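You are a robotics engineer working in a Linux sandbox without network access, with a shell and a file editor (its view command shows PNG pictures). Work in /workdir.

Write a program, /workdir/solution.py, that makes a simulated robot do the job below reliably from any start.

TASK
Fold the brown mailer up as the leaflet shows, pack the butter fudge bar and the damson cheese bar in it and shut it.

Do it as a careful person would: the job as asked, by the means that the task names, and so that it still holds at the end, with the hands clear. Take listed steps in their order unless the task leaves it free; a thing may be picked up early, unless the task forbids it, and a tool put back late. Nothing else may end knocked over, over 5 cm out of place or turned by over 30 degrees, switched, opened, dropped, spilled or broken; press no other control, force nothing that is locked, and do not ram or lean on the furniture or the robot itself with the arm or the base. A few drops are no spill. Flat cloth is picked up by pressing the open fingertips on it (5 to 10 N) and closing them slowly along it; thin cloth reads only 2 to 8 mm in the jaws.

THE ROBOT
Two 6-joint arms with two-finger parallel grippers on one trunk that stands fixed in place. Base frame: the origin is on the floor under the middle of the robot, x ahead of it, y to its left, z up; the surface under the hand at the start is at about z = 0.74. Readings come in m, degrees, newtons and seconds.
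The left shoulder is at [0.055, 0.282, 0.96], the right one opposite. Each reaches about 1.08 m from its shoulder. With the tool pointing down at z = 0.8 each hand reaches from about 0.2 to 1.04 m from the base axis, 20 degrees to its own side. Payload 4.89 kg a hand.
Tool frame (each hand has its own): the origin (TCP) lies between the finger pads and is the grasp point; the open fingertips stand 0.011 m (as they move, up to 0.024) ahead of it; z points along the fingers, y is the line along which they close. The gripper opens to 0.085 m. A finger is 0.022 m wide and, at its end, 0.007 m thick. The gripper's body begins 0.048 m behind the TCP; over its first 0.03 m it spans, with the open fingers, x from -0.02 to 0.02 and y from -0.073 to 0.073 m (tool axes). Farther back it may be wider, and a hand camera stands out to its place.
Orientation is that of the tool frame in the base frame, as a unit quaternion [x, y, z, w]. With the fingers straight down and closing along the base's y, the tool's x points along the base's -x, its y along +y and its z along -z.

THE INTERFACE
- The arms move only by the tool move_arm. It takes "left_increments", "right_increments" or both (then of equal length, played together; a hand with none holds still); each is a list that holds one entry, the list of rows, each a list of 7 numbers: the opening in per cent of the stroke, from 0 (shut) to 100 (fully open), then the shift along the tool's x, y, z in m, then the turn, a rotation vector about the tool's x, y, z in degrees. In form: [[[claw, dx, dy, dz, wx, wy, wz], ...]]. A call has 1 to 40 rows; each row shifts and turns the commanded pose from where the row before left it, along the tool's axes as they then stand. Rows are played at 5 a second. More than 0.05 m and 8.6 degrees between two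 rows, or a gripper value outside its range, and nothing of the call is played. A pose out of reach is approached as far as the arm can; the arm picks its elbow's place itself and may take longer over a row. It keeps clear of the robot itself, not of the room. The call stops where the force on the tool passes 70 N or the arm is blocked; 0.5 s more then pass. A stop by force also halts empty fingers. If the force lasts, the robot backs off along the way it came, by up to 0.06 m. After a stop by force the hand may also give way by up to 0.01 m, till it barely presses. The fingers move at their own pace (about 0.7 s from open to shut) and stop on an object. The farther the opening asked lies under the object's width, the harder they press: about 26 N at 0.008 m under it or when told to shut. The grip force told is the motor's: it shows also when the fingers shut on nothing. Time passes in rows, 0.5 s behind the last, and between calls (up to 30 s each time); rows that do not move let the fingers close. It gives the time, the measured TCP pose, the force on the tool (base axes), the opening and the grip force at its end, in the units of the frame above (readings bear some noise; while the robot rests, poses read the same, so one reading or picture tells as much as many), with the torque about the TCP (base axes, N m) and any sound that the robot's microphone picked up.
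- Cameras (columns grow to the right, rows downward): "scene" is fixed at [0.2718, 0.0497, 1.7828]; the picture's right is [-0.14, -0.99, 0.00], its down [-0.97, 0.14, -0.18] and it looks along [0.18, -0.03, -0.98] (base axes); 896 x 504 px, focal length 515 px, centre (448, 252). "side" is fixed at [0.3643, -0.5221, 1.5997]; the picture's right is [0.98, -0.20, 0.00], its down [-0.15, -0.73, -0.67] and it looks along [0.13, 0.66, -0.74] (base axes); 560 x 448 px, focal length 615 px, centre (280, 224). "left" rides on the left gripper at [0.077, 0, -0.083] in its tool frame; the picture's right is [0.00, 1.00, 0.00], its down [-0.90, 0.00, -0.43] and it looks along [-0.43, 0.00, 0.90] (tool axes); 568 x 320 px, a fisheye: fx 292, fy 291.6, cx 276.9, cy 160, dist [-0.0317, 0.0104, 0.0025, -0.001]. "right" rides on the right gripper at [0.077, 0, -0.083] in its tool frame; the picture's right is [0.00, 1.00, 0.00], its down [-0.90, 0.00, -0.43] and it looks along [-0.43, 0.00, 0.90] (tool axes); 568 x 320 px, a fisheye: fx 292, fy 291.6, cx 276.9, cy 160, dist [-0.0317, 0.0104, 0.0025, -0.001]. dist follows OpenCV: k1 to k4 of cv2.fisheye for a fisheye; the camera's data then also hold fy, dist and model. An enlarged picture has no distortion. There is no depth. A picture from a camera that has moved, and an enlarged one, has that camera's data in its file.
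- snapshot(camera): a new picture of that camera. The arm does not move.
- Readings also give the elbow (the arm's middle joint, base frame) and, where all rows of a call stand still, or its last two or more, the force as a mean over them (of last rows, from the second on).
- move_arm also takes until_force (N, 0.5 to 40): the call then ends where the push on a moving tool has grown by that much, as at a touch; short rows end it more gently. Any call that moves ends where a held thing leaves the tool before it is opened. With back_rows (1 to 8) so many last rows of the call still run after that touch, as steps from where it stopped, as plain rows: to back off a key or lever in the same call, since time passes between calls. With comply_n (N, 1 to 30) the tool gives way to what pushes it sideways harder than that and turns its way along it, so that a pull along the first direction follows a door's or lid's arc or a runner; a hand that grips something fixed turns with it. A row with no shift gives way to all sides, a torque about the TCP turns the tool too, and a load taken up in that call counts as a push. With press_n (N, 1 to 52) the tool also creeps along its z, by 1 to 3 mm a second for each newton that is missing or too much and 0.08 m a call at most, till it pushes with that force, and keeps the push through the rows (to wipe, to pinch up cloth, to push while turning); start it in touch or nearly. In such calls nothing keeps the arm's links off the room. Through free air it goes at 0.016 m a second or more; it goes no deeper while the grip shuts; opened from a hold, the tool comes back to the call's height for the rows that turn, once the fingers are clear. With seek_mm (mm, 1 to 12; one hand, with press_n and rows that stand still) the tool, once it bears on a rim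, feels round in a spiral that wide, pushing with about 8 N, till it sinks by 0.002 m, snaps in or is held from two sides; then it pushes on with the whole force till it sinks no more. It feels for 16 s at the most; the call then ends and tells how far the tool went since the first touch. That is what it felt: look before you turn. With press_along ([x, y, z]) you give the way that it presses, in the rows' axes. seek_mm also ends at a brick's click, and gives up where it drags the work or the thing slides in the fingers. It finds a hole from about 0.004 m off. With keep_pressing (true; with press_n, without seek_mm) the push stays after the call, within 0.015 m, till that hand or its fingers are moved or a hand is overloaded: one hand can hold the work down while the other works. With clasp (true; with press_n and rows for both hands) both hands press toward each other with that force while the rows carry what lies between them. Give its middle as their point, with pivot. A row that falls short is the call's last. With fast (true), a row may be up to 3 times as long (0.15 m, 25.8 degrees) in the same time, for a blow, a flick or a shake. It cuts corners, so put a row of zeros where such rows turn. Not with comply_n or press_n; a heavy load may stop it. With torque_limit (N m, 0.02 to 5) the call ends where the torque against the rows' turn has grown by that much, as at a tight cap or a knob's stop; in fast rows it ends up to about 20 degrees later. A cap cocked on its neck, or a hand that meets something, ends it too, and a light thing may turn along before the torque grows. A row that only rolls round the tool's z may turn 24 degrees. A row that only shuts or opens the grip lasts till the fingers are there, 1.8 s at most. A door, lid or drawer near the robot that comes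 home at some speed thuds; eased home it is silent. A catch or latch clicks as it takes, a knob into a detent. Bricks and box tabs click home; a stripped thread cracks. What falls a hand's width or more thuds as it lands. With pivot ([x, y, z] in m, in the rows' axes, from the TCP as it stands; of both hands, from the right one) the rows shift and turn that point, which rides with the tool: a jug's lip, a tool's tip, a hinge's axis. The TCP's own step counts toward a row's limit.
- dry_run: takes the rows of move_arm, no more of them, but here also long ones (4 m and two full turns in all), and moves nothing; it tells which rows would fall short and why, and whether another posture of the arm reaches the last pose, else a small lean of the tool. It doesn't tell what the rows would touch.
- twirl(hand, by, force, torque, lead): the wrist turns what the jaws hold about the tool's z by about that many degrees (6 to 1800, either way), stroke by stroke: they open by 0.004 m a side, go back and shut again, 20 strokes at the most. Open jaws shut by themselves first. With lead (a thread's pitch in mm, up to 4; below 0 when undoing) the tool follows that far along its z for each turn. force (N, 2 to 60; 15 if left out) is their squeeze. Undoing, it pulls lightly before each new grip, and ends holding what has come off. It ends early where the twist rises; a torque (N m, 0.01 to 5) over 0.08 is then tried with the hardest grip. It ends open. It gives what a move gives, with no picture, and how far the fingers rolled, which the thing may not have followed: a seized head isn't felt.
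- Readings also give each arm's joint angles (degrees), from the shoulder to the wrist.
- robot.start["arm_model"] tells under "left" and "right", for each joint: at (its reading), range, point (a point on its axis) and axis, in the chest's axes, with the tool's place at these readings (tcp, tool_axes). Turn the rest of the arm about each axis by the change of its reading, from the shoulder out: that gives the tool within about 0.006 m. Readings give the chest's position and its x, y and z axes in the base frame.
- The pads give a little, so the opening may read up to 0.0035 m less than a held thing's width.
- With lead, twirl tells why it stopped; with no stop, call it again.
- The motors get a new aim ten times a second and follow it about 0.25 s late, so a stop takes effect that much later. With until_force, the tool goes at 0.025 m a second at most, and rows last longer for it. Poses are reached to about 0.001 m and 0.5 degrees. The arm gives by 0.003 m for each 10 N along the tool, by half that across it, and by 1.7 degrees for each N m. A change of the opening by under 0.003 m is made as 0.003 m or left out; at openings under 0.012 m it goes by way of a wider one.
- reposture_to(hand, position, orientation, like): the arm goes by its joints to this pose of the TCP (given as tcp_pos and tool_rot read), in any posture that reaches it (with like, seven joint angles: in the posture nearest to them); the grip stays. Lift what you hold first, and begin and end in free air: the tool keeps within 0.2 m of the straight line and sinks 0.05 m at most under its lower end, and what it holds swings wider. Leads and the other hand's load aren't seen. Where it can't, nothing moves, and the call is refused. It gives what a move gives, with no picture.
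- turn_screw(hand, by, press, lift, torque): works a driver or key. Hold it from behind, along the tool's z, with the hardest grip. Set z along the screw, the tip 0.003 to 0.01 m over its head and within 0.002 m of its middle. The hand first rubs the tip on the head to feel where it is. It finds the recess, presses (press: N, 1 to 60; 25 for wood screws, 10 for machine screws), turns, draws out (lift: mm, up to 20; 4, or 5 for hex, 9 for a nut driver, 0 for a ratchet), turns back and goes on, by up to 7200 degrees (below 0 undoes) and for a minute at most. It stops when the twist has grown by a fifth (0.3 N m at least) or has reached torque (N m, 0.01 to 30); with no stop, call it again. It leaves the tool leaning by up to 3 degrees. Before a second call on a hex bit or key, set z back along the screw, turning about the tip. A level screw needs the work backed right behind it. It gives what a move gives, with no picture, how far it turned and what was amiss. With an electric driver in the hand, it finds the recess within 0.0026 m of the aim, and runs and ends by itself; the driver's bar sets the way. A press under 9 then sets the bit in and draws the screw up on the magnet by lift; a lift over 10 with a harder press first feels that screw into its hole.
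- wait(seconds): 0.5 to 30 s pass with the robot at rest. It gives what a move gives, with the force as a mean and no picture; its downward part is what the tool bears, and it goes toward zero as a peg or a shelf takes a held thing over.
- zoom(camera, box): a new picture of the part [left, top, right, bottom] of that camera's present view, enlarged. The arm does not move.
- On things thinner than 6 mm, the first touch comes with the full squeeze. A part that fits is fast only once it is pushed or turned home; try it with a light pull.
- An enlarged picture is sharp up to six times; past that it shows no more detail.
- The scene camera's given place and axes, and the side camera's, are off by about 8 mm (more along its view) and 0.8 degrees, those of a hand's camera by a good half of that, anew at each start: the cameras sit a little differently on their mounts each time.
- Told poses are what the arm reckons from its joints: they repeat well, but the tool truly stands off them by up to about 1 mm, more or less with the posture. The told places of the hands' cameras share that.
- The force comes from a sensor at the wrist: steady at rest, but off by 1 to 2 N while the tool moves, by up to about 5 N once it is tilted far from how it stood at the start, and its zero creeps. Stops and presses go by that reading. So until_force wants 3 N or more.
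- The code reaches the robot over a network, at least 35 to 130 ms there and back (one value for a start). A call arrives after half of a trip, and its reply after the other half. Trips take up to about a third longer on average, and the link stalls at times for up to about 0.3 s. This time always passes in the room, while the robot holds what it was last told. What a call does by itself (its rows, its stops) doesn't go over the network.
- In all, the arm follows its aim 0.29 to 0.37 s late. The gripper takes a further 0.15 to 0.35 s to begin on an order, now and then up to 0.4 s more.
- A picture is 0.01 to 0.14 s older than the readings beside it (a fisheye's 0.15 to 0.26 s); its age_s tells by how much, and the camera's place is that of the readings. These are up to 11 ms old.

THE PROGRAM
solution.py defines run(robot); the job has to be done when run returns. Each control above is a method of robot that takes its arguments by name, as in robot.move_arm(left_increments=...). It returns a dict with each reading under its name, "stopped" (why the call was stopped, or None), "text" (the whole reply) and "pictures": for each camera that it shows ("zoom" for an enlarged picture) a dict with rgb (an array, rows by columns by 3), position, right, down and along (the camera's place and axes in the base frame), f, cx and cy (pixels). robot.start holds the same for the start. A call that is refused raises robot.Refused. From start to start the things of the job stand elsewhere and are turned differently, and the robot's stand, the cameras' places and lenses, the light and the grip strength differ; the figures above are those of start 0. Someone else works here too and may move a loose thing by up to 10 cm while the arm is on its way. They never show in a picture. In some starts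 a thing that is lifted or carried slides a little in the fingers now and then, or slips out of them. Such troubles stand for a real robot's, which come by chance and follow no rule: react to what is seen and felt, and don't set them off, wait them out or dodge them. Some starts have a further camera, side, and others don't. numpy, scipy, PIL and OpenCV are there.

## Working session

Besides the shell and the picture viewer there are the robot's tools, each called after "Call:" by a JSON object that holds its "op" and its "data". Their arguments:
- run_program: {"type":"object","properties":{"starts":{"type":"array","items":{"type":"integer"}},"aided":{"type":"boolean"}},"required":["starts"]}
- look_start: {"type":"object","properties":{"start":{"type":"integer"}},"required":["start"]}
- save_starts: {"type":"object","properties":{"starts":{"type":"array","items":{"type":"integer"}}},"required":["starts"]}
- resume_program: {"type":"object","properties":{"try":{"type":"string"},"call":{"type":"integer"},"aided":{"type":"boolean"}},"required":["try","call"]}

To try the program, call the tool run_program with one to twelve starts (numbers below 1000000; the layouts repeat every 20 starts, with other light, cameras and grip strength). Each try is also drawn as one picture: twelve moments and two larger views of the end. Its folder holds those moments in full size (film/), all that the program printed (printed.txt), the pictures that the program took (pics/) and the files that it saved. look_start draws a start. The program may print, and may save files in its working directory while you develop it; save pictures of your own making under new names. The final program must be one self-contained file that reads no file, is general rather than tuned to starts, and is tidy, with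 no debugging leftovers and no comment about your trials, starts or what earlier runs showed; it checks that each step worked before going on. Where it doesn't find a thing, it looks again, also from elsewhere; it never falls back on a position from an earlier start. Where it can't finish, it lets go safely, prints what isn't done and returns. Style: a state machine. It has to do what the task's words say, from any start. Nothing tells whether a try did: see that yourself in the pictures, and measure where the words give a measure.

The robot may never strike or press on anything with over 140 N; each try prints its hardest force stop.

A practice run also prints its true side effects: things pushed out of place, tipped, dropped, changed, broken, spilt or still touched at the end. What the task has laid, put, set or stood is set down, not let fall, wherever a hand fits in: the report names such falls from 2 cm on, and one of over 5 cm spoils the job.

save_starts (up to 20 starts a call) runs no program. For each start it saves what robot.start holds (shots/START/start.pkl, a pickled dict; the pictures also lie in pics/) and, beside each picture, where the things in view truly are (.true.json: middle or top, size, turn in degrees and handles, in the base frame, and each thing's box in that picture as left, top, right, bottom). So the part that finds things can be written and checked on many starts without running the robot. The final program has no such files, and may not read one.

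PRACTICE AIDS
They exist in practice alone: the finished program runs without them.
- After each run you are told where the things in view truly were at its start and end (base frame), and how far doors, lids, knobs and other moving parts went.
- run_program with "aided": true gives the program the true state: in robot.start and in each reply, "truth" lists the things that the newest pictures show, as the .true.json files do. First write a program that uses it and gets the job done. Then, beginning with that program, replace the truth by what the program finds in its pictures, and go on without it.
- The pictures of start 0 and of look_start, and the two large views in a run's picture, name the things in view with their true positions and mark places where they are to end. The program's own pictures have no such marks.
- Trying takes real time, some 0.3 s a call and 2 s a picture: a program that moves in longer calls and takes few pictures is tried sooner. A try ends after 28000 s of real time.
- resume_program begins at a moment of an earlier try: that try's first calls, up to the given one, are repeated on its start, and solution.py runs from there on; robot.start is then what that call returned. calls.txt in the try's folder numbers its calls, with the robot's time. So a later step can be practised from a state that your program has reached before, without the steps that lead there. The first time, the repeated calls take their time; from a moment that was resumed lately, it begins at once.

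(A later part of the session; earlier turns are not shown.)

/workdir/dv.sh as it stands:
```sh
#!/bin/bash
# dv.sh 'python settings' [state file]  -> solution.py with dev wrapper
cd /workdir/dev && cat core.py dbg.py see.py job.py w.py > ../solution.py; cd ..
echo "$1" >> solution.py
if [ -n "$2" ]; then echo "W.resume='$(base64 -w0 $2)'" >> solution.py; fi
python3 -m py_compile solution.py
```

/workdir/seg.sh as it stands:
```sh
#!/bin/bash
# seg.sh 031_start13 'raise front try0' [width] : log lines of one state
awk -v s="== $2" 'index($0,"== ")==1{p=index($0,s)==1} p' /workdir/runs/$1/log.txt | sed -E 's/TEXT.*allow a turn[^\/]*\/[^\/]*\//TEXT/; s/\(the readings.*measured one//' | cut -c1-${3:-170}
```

View /workdir/pics/ends.png

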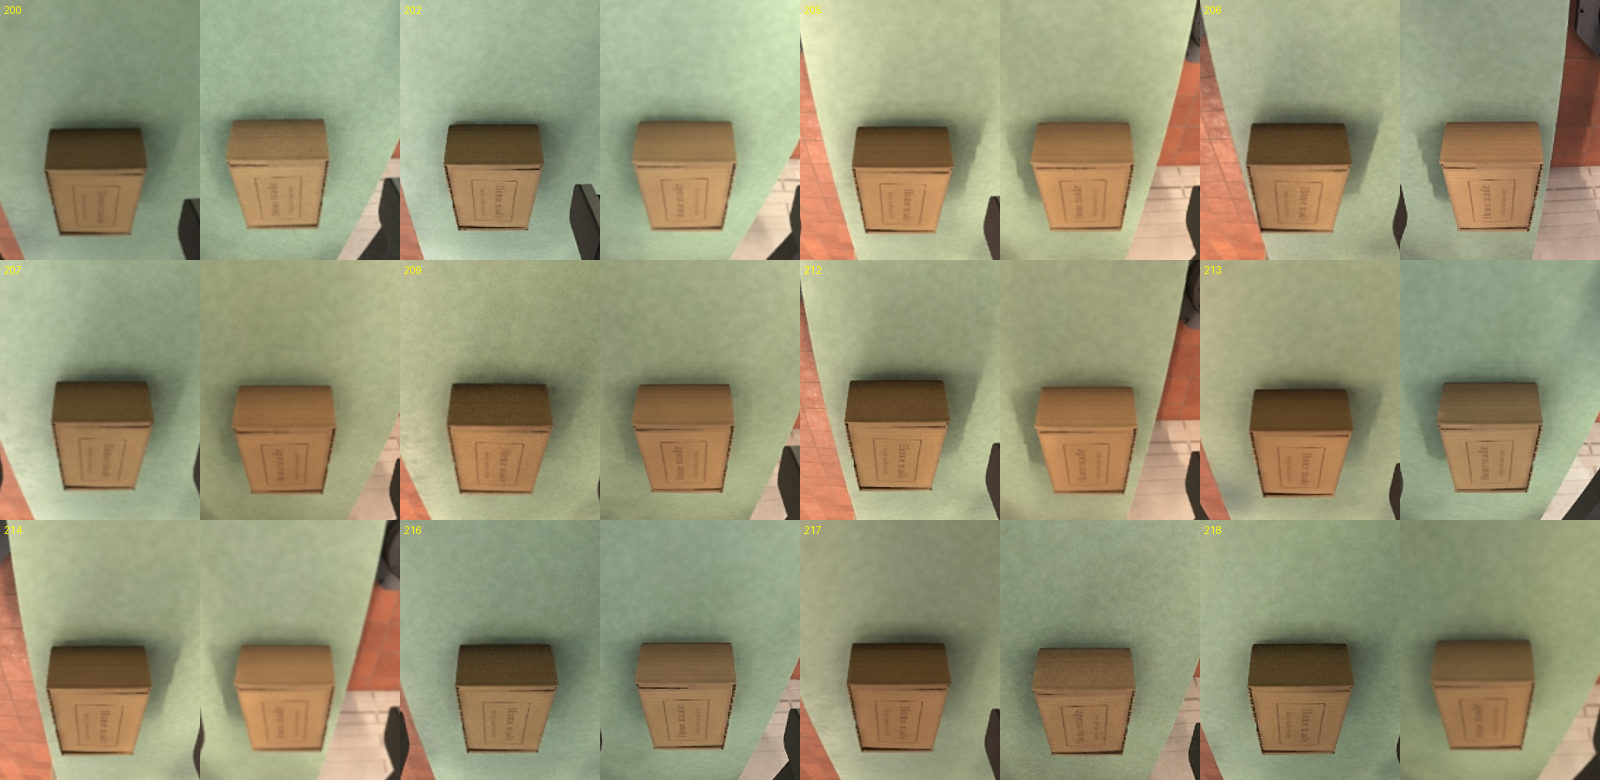

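```bash
cd /workdir; ./dv.sh "W.moves=True;W.stop='raise front'"; ./seg.sh 035_start0 'lay out' 150 | tail -n 42
```

```text
29s r(277,131,7) o46 STOP touch |  @-1,0,1 y0 
31s r(277,130,9) o54 |  @-1,0,1 y0 
32s r(276,130,61) o54 |  @-1,0,1 y0 
34s r(276,129,141) o80 |  @-1,0,1 y0 
  fit#24 d n1 moved 0.2 err 0.1,-0.2,0.2
37s l(-159,74,151) r(159,-75,151) |  @-1,0,1 y0 
  fit#27 b n2 moved 0.2 err 0.4,-0.2,-0.2
40s l(-164,79,7) r(164,-81,8) |  @-0,0,1 y0 
41s l(-164,80,1) STOP touch |  @-0,0,1 y0 
43s r(164,-80,0) e-1,-1,5 F-1.4,-2.3,13.2 STOP touch |  @-0,0,1 y0 
49s l(-131,199,2) r(104,-62,6) |  @4,9,2 y-5 
50s l(-132,204,100) r(106,-64,100) |  @4,9,2 y-5 
55s l(-201,202,215) o85 r(213,29,216) o85 |  @4,9,2 y-5 
  fit#35 b n2 moved 2.4 err 0.9,-0.5,-0.4
60s l(-159,73,150) r(158,-75,150) |  @-1,0,2 y0 
  fit#38 b n2 moved 0.5 err 0.5,-0.5,-0.4
62s l(-163,79,7) r(164,-80,7) |  @-0,0,2 y0 
64s l(-163,79,1) F0.3,0.0,1.8 STOP touch |  @-0,0,2 y0 
65s r(164,-81,1) F-0.5,-2.6,0.0 STOP touch |  @-0,0,2 y0 
69s l(-152,178,2) r(106,-59,3) F1.8,-2.2,7.9 |  @-14,18,2 y-6 
71s l(-154,183,100) r(108,-63,99) |  @-14,18,2 y-6 
75s l(-223,175,214) o85 r(206,40,215) o85 |  @-14,18,2 y-6 
  fit#46 b n2 moved 6.3 err 1.0,-0.2,-0.3
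81s l(-159,-75,150) r(159,75,149) |  @-1,0,2 y0 
  fit#49 b n2 moved 0.6 err 0.6,-0.6,-0.3
83s l(-164,-79,7) r(165,81,7) |  @-1,1,2 y0 
84s l(-163,-79,1) F0.8,0.6,0.8 STOP touch |  @-1,1,2 y0 
86s r(164,81,-0) F-0.7,-0.1,1.2 STOP touch |  @-1,1,2 y0 
89s l(-185,-0,3) e0,-1,2 F0.1,-3.3,9.1 r(156,81,1) |  @-6,9,2 y-4 
91s l(-188,-2,100) r(160,84,100) |  @-7,9,2 y-4 
96s l(-224,135,216) o85 r(216,43,216) o85 |  @-7,9,2 y-4 
  fit#57 b n2 moved 9.4 err 0.6,-0.7,0.1
101s l(-159,-75,150) r(159,74,149) |  @-1,1,2 y-0 
  fit#60 b n2 moved 0.5 err 0.4,-1.0,0.1
103s l(-164,-79,7) r(165,79,7) |  @-0,1,2 y-0 
105s l(-163,-79,1) F0.8,-0.0,1.3 STOP touch |  @-0,1,2 y-0 
106s r(165,80,0) STOP touch |  @-0,1,2 y-0 
109s l(-177,-19,3) F-0.6,-3.4,6.0 r(158,83,1) F0.8,-1.1,2.2 |  @-9,26,2 y-9 
111s l(-180,-21,100) r(162,85,100) |  @-10,26,2 y-9 
115s l(-225,114,215) o85 r(220,50,215) o85 |  @-10,26,2 y-9 
  fit#68 b n2 moved 4.7 err 1.1,0.6,0.1
  box [410.6 -30.2] -90.9 unease 0.69 clear 44
```

Call:
{"op": "run_program", "data": {"starts": [200], "aided": true}}

```text
start 200: the program ran to its end; ended at 103 s after 60 calls; force stops 1, the hardest at 73 N; side effects: none; picture: runs/039_start200/film.png
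truly, at the start (base frame, m): brown mailer middle [0.357, -0.067, 0.741], turned -67.0 degrees; butter fudge bar middle [0.534, 0.316, 0.75], turned -70.0 degrees; brown mailer inside top [0.361, -0.065, 0.743], turned -67.0 degrees; damson cheese bar middle [0.535, -0.232, 0.75], turned -42.0 degrees; brown mailer left lid wing middle [0.486, 0.103, 0.741], turned to 0.0 degrees (shut 90.0, open 0.0); brown mailer tuck flap middle [0.607, 0.038, 0.741], turned to -0.0 degrees (shut 90.0, open 0.0); brown mailer lid middle [0.527, 0.004, 0.741], turned to -0.0 degrees (shut 90.0, open 0.0); brown mailer right inner wall middle [0.435, -0.251, 0.741], turned to 0.0 degrees (shut 90.0, open 0.0); brown mailer left back ear middle [0.397, 0.076, 0.741], turned to 0.0 degrees (shut 90.0, open 0.0); brown mailer right back ear middle [0.486, -0.139, 0.741], turned to 0.0 degrees (shut 90.0, open 0.0); brown mailer right wall top middle [0.421, -0.218, 0.741], turned to 0.0 degrees (shut 90.0, open 0.0); brown mailer right lid wing middle [0.568, -0.095, 0.741], turned to 0.0 degrees (shut 90.0, open 0.0); brown mailer right outer wall middle [0.406, -0.184, 0.741], turned to -0.0 degrees (shut 90.0, open 0.0); brown mailer back wall middle [0.443, -0.031, 0.741], turned to -0.0 degrees (shut 90.0, open 0.0); leaflet middle [0.848, -0.106, 0.873], turned -92.0 degrees; brown mailer right front ear middle [0.318, -0.209, 0.741], turned to -0.0 degrees (shut 90.0, open 0.0)
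truly, at the end (base frame, m): brown mailer middle [0.413, -0.03, 0.742], turned -91.0 degrees; butter fudge bar middle [0.534, 0.316, 0.75], turned -70.0 degrees; brown mailer inside top [0.417, -0.03, 0.743], turned -91.0 degrees; damson cheese bar middle [0.581, -0.277, 0.75], turned -42.0 degrees; brown mailer left inner wall middle [0.416, 0.17, 0.742], turned to 0.1 degrees (shut 90.0, open 0.0); brown mailer right inner wall middle [0.411, -0.23, 0.742], turned to 0.0 degrees (shut 90.0, open 0.0); brown mailer right wall top middle [0.411, -0.194, 0.742], turned to 0.0 degrees (shut 90.0, open 0.0); brown mailer left wall top middle [0.415, 0.134, 0.742], turned to -0.0 degrees (shut 90.0, open 0.0); brown mailer right outer wall middle [0.412, -0.157, 0.742], turned to 0.0 degrees (shut 90.0, open 0.0); brown mailer right back ear middle [0.503, -0.147, 0.742], turned to 0.0 degrees (shut 90.0, open 0.0); brown mailer left outer wall middle [0.415, 0.097, 0.742], turned to 0.0 degrees (shut 90.0, open 0.0); brown mailer left back ear middle [0.506, 0.085, 0.742], turned to 0.0 degrees (shut 90.0, open 0.0); brown mailer right lid wing middle [0.596, -0.139, 0.742], turned to 0.0 degrees (shut 90.0, open 0.0); brown mailer left lid wing middle [0.598, 0.075, 0.742], turned to 0.0 degrees (shut 90.0, open 0.0); brown mailer left front ear middle [0.323, 0.087, 0.742], turned to 0.0 degrees (shut 90.0, open 0.0); brown mailer right front ear middle [0.321, -0.145, 0.742], turned to 0.0 degrees (shut 90.0, open 0.0)
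truly, parts that move: brown mailer left lid wing turns from 90 (shut) to 0 (open) degrees: 0 at the start, 0 to 0 on the way, 0 at the end; brown mailer tuck flap turns from 90 (shut) to 0 (open) degrees: -0 at the start, -0 to -0 on the way, 0 at the end; brown mailer lid turns from 90 (shut) to 0 (open) degrees: -0 at the start, -0 to -0 on the way, 0 at the end; brown mailer right inner wall turns from 90 (shut) to 0 (open) degrees: 0 at the start, 0 to 0 on the way, 0 at the end; brown mailer left back ear turns from 90 (shut) to 0 (open) degrees: 0 at the start, 0 to 0 on the way, 0 at the end; brown mailer right back ear turns from 90 (shut) to 0 (open) degrees: 0 at the start, 0 to 0 on the way, 0 at the end; brown mailer right wall top turns from 90 (shut) to 0 (open) degrees: 0 at the start, 0 to 0 on the way, 0 at the end; brown mailer right lid wing turns from 90 (shut) to 0 (open) degrees: 0 at the start, 0 to 0 on the way, 0 at the end
```

```bash
cd /workdir; ./seg.sh 039_start200 'lay out' 230 | sed -n '12,70p'; grep -E "edge|mounts" runs/039_start200/log.txt; cat dev/dbg.py; grep -h -B1 -A1 -E "^[0-9]+s l\(.*,[0-9]\).* r\(.*,[0-9]\)" runs/035_start*/log.txt | grep -E "l\(.*,[0-6]\).* r\(" | cut -c1-110
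```

```text
31s r(279,126,10) o54 |  @1,0,1 y0 
32s r(279,126,60) o54 |  @1,0,1 y0 
34s r(279,126,140) o81 |  @1,0,1 y0 
  fit#24 d n1 moved 0.2 err -1.5,0.1,-0.1
37s l(-159,74,150) r(158,-74,150) |  @1,0,1 y0 
  fit#27 b n2 moved 0.4 err -0.8,0.0,-0.4
39s l(-165,79,6) r(164,-80,7) |  @1,0,1 y0 
40s l(-165,79,0) STOP touch |  @1,0,1 y0 
42s r(164,-81,0) STOP touch |  @1,0,1 y0 
47s l(-130,199,1) r(107,-60,3) e0,-0,2 F3.2,-0.3,7.1 |  @-11,29,2 y-9 
48s l(-132,203,100) r(107,-64,100) |  @-11,28,2 y-9 
53s l(-201,201,215) o85 r(214,30,215) o85 |  @-11,28,2 y-9 
  fit#35 b n2 moved 2.6 err 0.0,-0.6,-0.4
59s l(-159,-75,149) r(159,74,149) F-0.3,1.3,0.5 |  @-0,1,2 y0 
  fit#38 b n2 moved 0.3 err -0.3,-0.4,-0.4
60s l(-163,-80,6) r(164,79,6) F-1.0,0.9,-0.2 |  @0,0,2 y0 
62s l(-164,-80,0) STOP touch |  @0,0,2 y0 
64s r(164,79,0) F-0.4,0.1,1.7 STOP touch |  @0,0,2 y0 
   TEXT stopped in row 14 (left hand): the force on the tool passed its limit at 73 N 
67s l(-175,-13,3) F0.8,-1.3,3.9 r(166,76,2) STOP stopped in row 14 (left hand): the force on the tool passed its limit at 73 N (the readings are from after the stop); the commanded pose is now the me |  @-1,14,2 y-5 
Could not lay the blank out: the hands were stopped: stopped in row 14 (left hand): the force on the tool passed its limit at 73 N .
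71s l(-175,-12,93) o14 |  @-2,14,2 y-5 
73s l(-175,-12,250) o14 |  @-2,14,2 y-5 
76s r(165,75,92) o14 |  @-2,14,2 y-5 
78s r(165,75,250) F-0.8,0.9,0.6 o14 |  @-2,14,2 y-5 
== lay out try1 call 46 t=78 cpu=5
82s l(-215,116,215) o85 r(222,11,215) o85 |  @-2,14,2 y-5 
  fit#49 b n2 moved 5.1 err -0.9,-1.0,-0.5
88s l(-159,-74,150) r(159,74,151) F-1.4,0.9,-0.2 |  @1,1,2 y1 
  fit#52 b n2 moved 0.6 err -1.4,-0.8,-0.5
90s l(-163,-79,6) r(165,79,7) |  @1,1,2 y0 
91s l(-163,-79,0) STOP touch |  @1,1,2 y0 
93s r(164,79,1) F-0.6,0.7,1.3 STOP touch |  @1,1,2 y0 
96s l(-174,-23,1) r(163,77,1) F-0.5,1.2,0.2 |  @-5,24,2 y-10 
98s l(-177,-26,100) r(166,80,100) |  @-5,24,2 y-10 
102s l(-221,110,215) o85 r(224,44,215) F-1.0,1.1,0.2 o85 |  @-5,24,2 y-10 
  fit#60 b n2 moved 4.2 err -0.3,-0.3,0.2
  box [412.7 -29.7] -90.8 unease 0.67 clear 42
stopped at raise front call 60
  mounts {'scene': [-3.7, 2.31, -14.27, 0.05, -0.47, -0.28, 0.19], 'left': [5.18, -2.9, -2.15, 0.37, 0.34, 0.53, 0.25], 'right': [5.71, 5.32, 0.47, -0.1, 0.36, 0.64, 0.25]}
  edge 0.0 230.0 bars ['1.7,-7.0,4.0', '-2.2,-2.0,0.0']

# ---- dev logging
np.set_printoptions(precision=1, suppress=True, linewidth=200)
class Dbg: skip=('@',); B=None; n=0; T={}; quiet=False; verbose=False; P={}
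def truth(r):
    for t in r.get('truth',[]): Dbg.T[t['name'].replace('brown mailer ','')]=t
    return {t['name'].replace('brown mailer ',''):t for t in r.get('truth',[])}
def short(r):
    T=truth(r); B=Dbg.B
    ab=lambda n:''.join(w[0] for w in n.split()).upper()
    o=' '.join(ab(n)+f"{t['now']:.0f}" for n,t in sorted(T.items()) if 'now' in t and abs(t['now'])>1.5 and not ab(n).endswith(Dbg.skip))
    if 'brown mailer' in T and B:
        t=T['brown mailer']; c=B.local(np.array(t['centre'])*1000); o+=f" @{c[0]:.0f},{c[1]:.0f},{c[2]:.0f} y{wrap(t['yaw']-B.yaw):.0f}"+(f" t{t['tilt']}" if t['tilt'] else '')
    for n in ('butter fudge bar','damson cheese bar'):
        if n in T and B:
            c=B.local(np.array(T[n]['centre'])*1000)
            if abs(c[0])<100: o+=f" {n[0]}({c[0]:.0f},{c[1]:.0f},{c[2]:.0f} y{wrap(2*(T[n]['yaw']-B.yaw-90))/2:.0f})"
    return o
_move=Rig.move
def _logged(s,paths,*a,**k):
    want={h:p[-1] for h,p in paths.items()}
    st=_move(s,paths,*a,**k); B=Dbg.B; f=lambda v:','.join(f'{x:.0f}' for x in v); Dbg.n+=1
    if B is None or (Dbg.quiet and not (st and not k.get('until_force'))): return st
    o=f"{s.reply['time']:.0f}s"
    for h in NAME:
        if h not in paths: o+=f' [{NAME[h][0]}F{s.force(h)[2]:.0f}]' if norm(s.force(h))>3 else ''; continue
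        m=s.measured(h); e=B.axes.T@(m.pos-s.aim[h].pos); F=B.axes.T@s.force(h)
        o+=f" {NAME[h][0]}({f(B.local(s.tip(h)))})"+(f" e{f(e)}" if norm(e)>1.6 else '')+(' F'+','.join(f'{x:.1f}' for x in F) if norm(F)>1.3 else '')+(f" o{m.gap:.0f}" if m.gap>1 else '')
    if Dbg.verbose or (st and not k.get('until_force')) or (not st and any(w in s.reply['text'] for w in('reach','short','measured one'))): print('   TEXT',' / '.join(l for l in s.reply['text'].split('\n') if not l.startswith(('left_','right_','time','chest')))[:700])
    if st: o+=' STOP '+('touch' if 'as much as was asked' in st or st=='touch' else st[:150])
    snd=[l for l in s.reply.get('text','').split('\n') if 'sound' in l.lower() or 'heard' in l.lower()]
    print(o,'|',short(s.reply),*snd,' '.join(f'{k}={v:.0f}' for k,v in s.reply.get('hits',{}).items() if not('_pad' in k and 'table' not in k and k.count('_pad')==1 and v<25)))
    return st
Rig.move=_logged
def peek(rig,name=None,uvz=(0,0,40),cam='scene',w=110):
    if not hasattr(rig.robot,'zoom'): return
    if cam not in Dbg.P: Dbg.P.update(rig.robot.snapshot(camera=cam)['pictures'])
    P=Dbg.P[cam]; d=Dbg.B.world(uvz)/1000-P['position']; x=P['cx']+P['f']*(d@P['right'])/(d@P['along']); y=P['cy']+P['f']*(d@P['down'])/(d@P['along'])
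    H,W=P['rgb'].shape[:2]; h=w*H/W
    r=rig.robot.zoom(camera=cam,box=[int(max(0,x-w)),int(max(0,y-h)),int(min(W,x+w)),int(min(H,y+h))])
    print('  peek',name,short(r)); return r
def true_frame(r=None):
    if r is not None: truth(r)
    t=Dbg.T['brown mailer']; yaw=t['yaw']
    Dbg.B=Frame(t['centre'][0]*1000,t['centre'][1]*1000,yaw); return Dbg.B
49s l(-131,199,2) r(104,-62,6) |  @4,9,2 y-5 
69s l(-152,178,2) r(106,-59,3) F1.8,-2.2,7.9 |  @-14,18,2 y-6 
89s l(-185,-0,3) e0,-1,2 F0.1,-3.3,9.1 r(156,81,1) |  @-6,9,2 y-4 
109s l(-177,-19,3) F-0.6,-3.4,6.0 r(158,83,1) F0.8,-1.1,2.2 |  @-9,26,2 y-9 
18s l(-164,81,6) r(163,-80,7) |  @1,-1,1 y-0 
29s l(18,-59,5) e-1,1,2 F-3.3,1.0,5.8 r(324,114,3) e0,-1,2 F-1.0,-3.3,5.6 |  @134,6,1 y40 
48s l(-129,24,4) e-0,1,2 F-1.1,1.6,3.9 r(217,-37,1) |  @35,-8,2 y12 
47s l(-89,25,3) e-1,0,2 F-3.0,0.9,5.0 r(249,-74,2) |  @54,-15,2 y7 
43s l(-162,-121,1) r(167,0,4) e-0,0,2 F-1.1,3.1,4.2 |  @4,-38,2 y-6 
62s l(-160,48,2) F-0.4,1.9,2.1 r(161,-93,2) F-0.2,0.6,1.2 |  @2,-14,2 y3 
56s l(-165,-174,3) e-1,0,2 F-0.4,3.2,5.0 r(181,-111,1) |  @-8,-85,2 y21 
70s l(-167,79,6) r(162,-79,7) |  @-0,0,2 y-1 
77s l(-178,-23,3) e0,0,2 F0.6,3.4,5.3 r(165,-95,2) |  @-3,-27,2 y8 
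96s l(-172,31,3) e0,0,2 F0.9,1.5,5.2 r(157,-93,2) |  @-5,-20,2 y4 
42s l(-85,155,3) e-0,-1,2 F-2.8,-2.6,8.4 r(110,-137,0) |  @-13,2,2 y-16 
55s l(-165,-79,6) r(164,79,7) |  @1,-0,2 y0 
61s l(-147,-21,3) e-0,-0,2 F-3.4,-2.5,7.9 r(198,44,1) |  @6,-1,2 y-7 
74s l(-164,-80,6) r(164,80,7) |  @1,-0,2 y0 
79s l(-149,-39,3) e-0,-1,2 F-1.1,-4.0,7.2 r(186,68,1) |  @6,7,2 y-3 
26s l(-96,-84,3) e-1,-1,2 F-3.1,1.2,6.0 r(246,-2,3) e-0,-0,2 F-2.0,1.9,4.5 |  @56,-29,2 y-9 
46s l(-89,60,3) e0,0,2 F-3.2,1.5,5.4 r(256,-4,2) |  @58,22,2 y12 
26s l(178,1,1) r(-165,79,3) e-1,0,2 F-2.1,-1.8,6.9 |  @-1,17,2 y-27 d(74,-236,10 y-82) 
53s l(38,268,2) r(-87,-60,3) e1,-1,2 F3.3,-2.6,8.2 |  @-28,63,2 y-60 b(37,411,10 y-81) 
73s l(-210,28,3) e-0,-1,2 F0.0,-4.3,6.6 r(141,24,3) e0,0,2 F1.6,2.4,5.2 |  @-24,12,2 y-18 
92s l(-182,-39,3) e-0,0,2 F0.5,-3.0,6.2 r(154,63,2) F0.5,1.2,2.5 |  @-9,8,2 y-6 
47s l(-60,-98,3) e-0,-0,2 F-3.7,0.8,5.8 r(266,34,3) e-0,0,2 F-2.4,2.2,5.1 |  @74,-16,2 y-1 
29s l(-22,-94,3) e-0,0,2 F-2.4,2.4,5.5 r(295,58,3) e-0,0,2 F-1.6,-2.7,6.0 |  @91,-27,2 y33 
48s l(-130,6,3) e0,1,2 F-0.2,3.3,5.6 r(218,-39,1) |  @27,-10,2 y12 
66s l(-149,48,3) e-0,1,1 F-0.5,2.3,3.4 r(184,-65,2) |  @13,-9,2 y5 
37s l(-114,292,1) r(-264,-25,3) F3.1,-0.5,5.8 |  @-157,48,2 y-47 d(58,-292,10 y-42) 
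50s l(-164,-80,6) r(164,81,7) |  @-2,1,2 y0 b(-76,438,10 y58) 
60s l(-253,90,3) e-1,-1,2 F0.5,-3.6,6.6 r(83,-17,3) e1,0,2 F1.9,1.6,5.6 |  @-71,21,2 y-34 b(-76,438,10 y58) 
73s l(-165,-79,6) r(164,80,7) |  @-1,0,2 y0 
79s l(-191,-42,1) r(147,57,3) e0,1,2 F1.5,2.1,5.1 |  @-16,5,2 y-7 
```

```bash
cd /workdir; ls; cat fin.sh dv.sh; diff <(cat dev/core.py dev/see.py dev/job.py) dev/solution_v1.py && echo same
```

```text
__pycache__
dev
dv.sh
fin.sh
l.sh
last.sh
lg.sh
mk.sh
pics
runs
seg.sh
shots
sm.sh
solution.py
start0
#!/bin/bash
# build the final single file and check names
cd /workdir; cat dev/core.py dev/see.py dev/job.py > solution.py
python3 - <<'P'
import ast,builtins,dis,types,re
src=open('solution.py').read(); ns={}; code=compile(src,'solution.py','exec'); exec(code,ns)
used=set()
def walk(c):
    for i in dis.get_instructions(c):
        if i.opname in('LOAD_GLOBAL','LOAD_NAME'): used.add(i.argval)
    for k in c.co_consts:
        if isinstance(k,types.CodeType): walk(k)
walk(code)
print('undefined',[n for n in used if n not in ns and not hasattr(builtins,n)],'unused',[n for n in ns if n not in used and n[0]!='_'])
t=ast.parse(src); attrs={n.attr for n in ast.walk(t) if isinstance(n,ast.Attribute)}
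for c in t.body:
    if isinstance(c,ast.ClassDef):
        own={f.name for f in c.body if isinstance(f,ast.FunctionDef)}|{n.attr for n in ast.walk(c) if isinstance(n,ast.Attribute) and isinstance(n.ctx,ast.Store)}
        print(c.name,'unused',[f for f in own if f not in attrs and f[0]!='_'],'missing',{n.attr for n in ast.walk(c) if isinstance(n,ast.Attribute) and getattr(n.value,'id','')=='self'}-own)
print('lines',src.count('\n'),'long',[i+1 for i,l in enumerate(src.split('\n')) if len(l)>120])
P
#!/bin/bash
# dv.sh 'python settings' [state file]  -> solution.py with dev wrapper
cd /workdir/dev && cat core.py dbg.py see.py job.py w.py > ../solution.py; cd ..
echo "$1" >> solution.py
if [ -n "$2" ]; then echo "W.resume='$(base64 -w0 $2)'" >> solution.py; fi
python3 -m py_compile solution.py
same
```

```bash
cd /workdir; cat dev/core.py
```

```text
"""Fold a mailer up from its flat blank, pack two bars in it and shut it.

The blank is found by fitting its outline to the pictures, and is slid square before the robot. From then on one hand
presses the mailer down while the other works. Card springs back, so each crease is bent well past its angle. Every
state ends by checking that it worked, and is tried again if it did not.

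Lengths are in millimetres, angles in degrees and forces in newtons. Places on the mailer are given as (u, v, z):
u runs to the right, v toward the lid and z up, from the table top under the middle of the base.
"""
import collections
import contextlib
import functools
import re

import cv2
import numpy as np
from scipy import ndimage, optimize
from scipy.spatial.transform import Rotation

TABLE = 740.0  # height of the table top
STROKE = 85.0  # widest opening of the fingers
STIFFNESS = 2.5  # newtons for each millimetre that an arm gives
LEFT, RIGHT = -1, 1
NAME = {LEFT: "left", RIGHT: "right"}
UP = np.array([0.0, 0.0, 1.0])

Pose = collections.namedtuple("Pose", "pos rot gap")
Press = collections.namedtuple("Press", "hand force height")


class Failed(Exception):
    """A step did not do what it should."""


# ---------------------------------------------------------------- geometry

def sin(angle):
    return np.sin(np.radians(angle))


def cos(angle):
    return np.cos(np.radians(angle))


def wrap(angle):
    return (angle + 180.0) % 360.0 - 180.0


def norm(vector):
    return float(np.linalg.norm(vector))


def turn(rotvec):
    return cv2.Rodrigues(np.radians(np.asarray(rotvec, float)))[0]


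def turn_between(a, b):
    return np.degrees(Rotation.from_matrix(a.T @ b).as_rotvec())


def wrist_turn(a, b):
    """The turn from a to b that the wrist can make: the camera never passes the side away from the robot."""
    spin = turn_between(a, b)
    first, last = (np.degrees(np.arctan2(-rot[1, 0], -rot[0, 0])) for rot in (a, b))
    return spin * (1 - 360 / norm(spin)) if abs(last - first) > 180 and norm(spin) > 90 else spin


def sweep(first, last, step):
    """Even steps from the first value to the last, none longer than `step`."""
    return np.linspace(first, last, int(np.ceil(abs(last - first) / step)) + 1)


def rest(path, leg):
    """What is left of a path from this leg on; a path that has run out stays at its end."""
    return path[min(leg, len(path) - 1):]


def tool(camera, lean=(0, 0)):
    """Fingers down, the camera side facing a heading, the body leaning toward the two level axes."""
    x = np.array([cos(camera), sin(camera), 0.0])
    return turn([-lean[1], lean[0], 0]) @ np.column_stack([x, np.cross(-UP, x), -UP])


def finger_reach(gap):
    """How far the fingertips stand ahead of the TCP at this opening."""
    return 57.2 * np.sqrt(1 - ((gap / 2 - 5.6) / 57.5) ** 2) - 33.5


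class Frame:
    """A level frame on the table."""

    def __init__(self, x, y, yaw, z=TABLE):
        self.origin = np.array([x, y, z], float)
        self.yaw = float(yaw)
        self.axes = turn([0, 0, yaw])

    def world(self, point):
        return self.origin + np.asarray(point, float) @ self.axes.T

    def local(self, point):
        return (np.asarray(point, float) - self.origin) @ self.axes

    def pose(self, point, rot, gap=0.0, offset=(0, 0, 0)):
        """The pose that puts the spot at `offset` (tool axes) from between the fingertips on `point`."""
        rot = self.axes @ rot
        return Pose(self.world(point) - rot @ (np.add(offset, UP * finger_reach(gap))), rot, gap)


# ---------------------------------------------------------------- the arms

class Rig:
    """Turns lists of poses into rows and keeps track of the commanded pose of each hand."""

    def __init__(self, robot):
        self.robot = robot
        self.reply = robot.start
        self.clicks = 0
        self.hold = None
        self.aim = {hand: self.measured(hand) for hand in NAME}

    def reading(self, hand, name):
        return np.array(self.reply[f"{NAME[hand]}_{name}"], float)

    def measured(self, hand):
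        rot = Rotation.from_quat(self.reading(hand, "tool_rot")).as_matrix()
        return Pose(self.reading(hand, "tcp_pos") * 1000, rot, float(self.reading(hand, "opening")) * 1000)

    def tip(self, hand):
        """The point between the fingertips."""
        pose = self.measured(hand)
        return pose.pos + pose.rot[:, 2] * finger_reach(pose.gap)

    def force(self, hand):
        return self.reading(hand, "contact_force")

    def shifted(self, hand, shift, gap=None):
        """The commanded pose, shifted along the base's axes."""
        pose = self.aim[hand]
        return Pose(pose.pos + shift, pose.rot, pose.gap if gap is None else gap)

    def rows(self, paths, step):
        """The rows that play the paths leg by leg together, and the leg that each row belongs to."""
        rows, legs = {hand: [] for hand in paths}, []
        for leg in range(max(map(len, paths.values()))):
            goals = {hand: rest(path, leg)[0] for hand, path in paths.items()}
            turns = {hand: wrist_turn(self.aim[hand].rot, goal.rot) for hand, goal in goals.items()}
            count = max(max(norm(goal.pos - self.aim[hand].pos) / step, norm(turns[hand]) / 8.4, 1)
                        for hand, goal in goals.items())
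            count = int(np.ceil(count))
            legs += [leg] * count
            for hand, goal in goals.items():
                rot, spin = self.aim[hand].rot, turns[hand] / count
                shift = (goal.pos - self.aim[hand].pos) / count / 1000
                claw = float(np.clip(goal.gap / STROKE * 100, 0, 100))
                for _ in range(count):
                    rows[hand].append([claw, *(rot.T @ shift).tolist(), *spin.tolist()])
                    rot = rot @ turn(spin)
                self.aim[hand] = goal
        return rows, legs

    def resync(self, pressed):
        """Where a call has changed a commanded pose, reckon it from the measured pose and the force."""
        for hand in NAME:
            now, aim, load = self.measured(hand), self.aim[hand], self.force(hand)
            twist = 1.2 + 2.5 * norm(self.reading(hand, "ft_torque"))
            if self.reply["stopped"] or norm(turn_between(now.rot, aim.rot)) > twist:
                aim = now._replace(gap=aim.gap)
            loaded = now.pos - load / STIFFNESS
            if norm(loaded - aim.pos) > 2.2 + 0.15 * norm(load) or hand in pressed:
                aim = aim._replace(pos=loaded)
            self.aim[hand] = aim

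    def play(self, paths, step, **options):
        """Play the paths till a call ends early. Gives why it did and on which leg, or None twice."""
        rows, legs = self.rows(paths, step)
        for first in range(0, len(legs), 40):
            calls = {f"{NAME[hand]}_increments": [rows[hand][first:first + 40]] for hand in rows}
            self.reply = self.robot.move_arm(**calls, **options)
            self.clicks += str(self.reply.get("heard", "")).count("click")
            short = re.search("out of reach.*", self.reply["text"])
            stop = self.reply["stopped"] or short and short.group()
            if stop:
                row = re.search(r"row (\d+)", stop)
                return stop, legs[min(first + (int(row.group(1)) - 1 if row else 0), len(legs) - 1)]
        return None, None

    def move(self, paths, step=35.0, **options):
        """Play each hand's list of poses. Gives why it had to stop, or None.

        It carries on where card slides off the fingers, a pose is just out of reach or the holding hand is jolted.
        """
        if self.hold and self.hold.hand in paths:
            self.hold = None
        for _ in range(8):
            stop, leg = self.play(paths, step, **options)
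            self.resync(paths if "press_n" in options else ())
            jolted = self.renew_hold()
            if not stop:
                return None
            if "out of reach" in stop:
                if any(norm(rest(path, leg)[0].pos - self.aim[hand].pos) > 25 for hand, path in paths.items()):
                    return stop
                leg += 1
            elif "left the tool" not in stop and not (jolted and f"{NAME[self.hold.hand]} hand" in stop):
                return stop
            if leg == max(map(len, paths.values())):
                return None
            paths = {hand: rest(path, leg) for hand, path in paths.items()}
        return stop

    def press(self, hand, path, direction, force, **options):
        """Play the path while the hand pushes along `direction` with this force."""
        along = (self.aim[hand].rot.T @ direction).tolist()
        return self.move({hand: path}, press_n=float(force), press_along=along, **options)

    def hold_down(self, hand, force):
        """Press down, and keep on till this hand is moved."""
        self.press(hand, [self.aim[hand]] * 8, -UP, force, keep_pressing=True)
        self.hold = Press(hand, force, self.tip(hand)[2])

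    def renew_hold(self):
        """A jolt makes the holding hand give way: press again. Tells whether that was needed."""
        if not self.hold:
            return False
        hand, force, height = self.hold
        if self.tip(hand)[2] < height - 7:
            self.hold = None
            raise Failed("the holding hand slipped off")
        if self.force(hand)[2] > 0.4 * force:
            return False
        self.hold_down(hand, force)
        return True

    def touch(self, hand, shift, force=4.0):
        """Creep along `shift` until something is felt. Tells whether it was."""
        return bool(self.move({hand: [self.shifted(hand, shift)]}, step=3.0, until_force=force))
```

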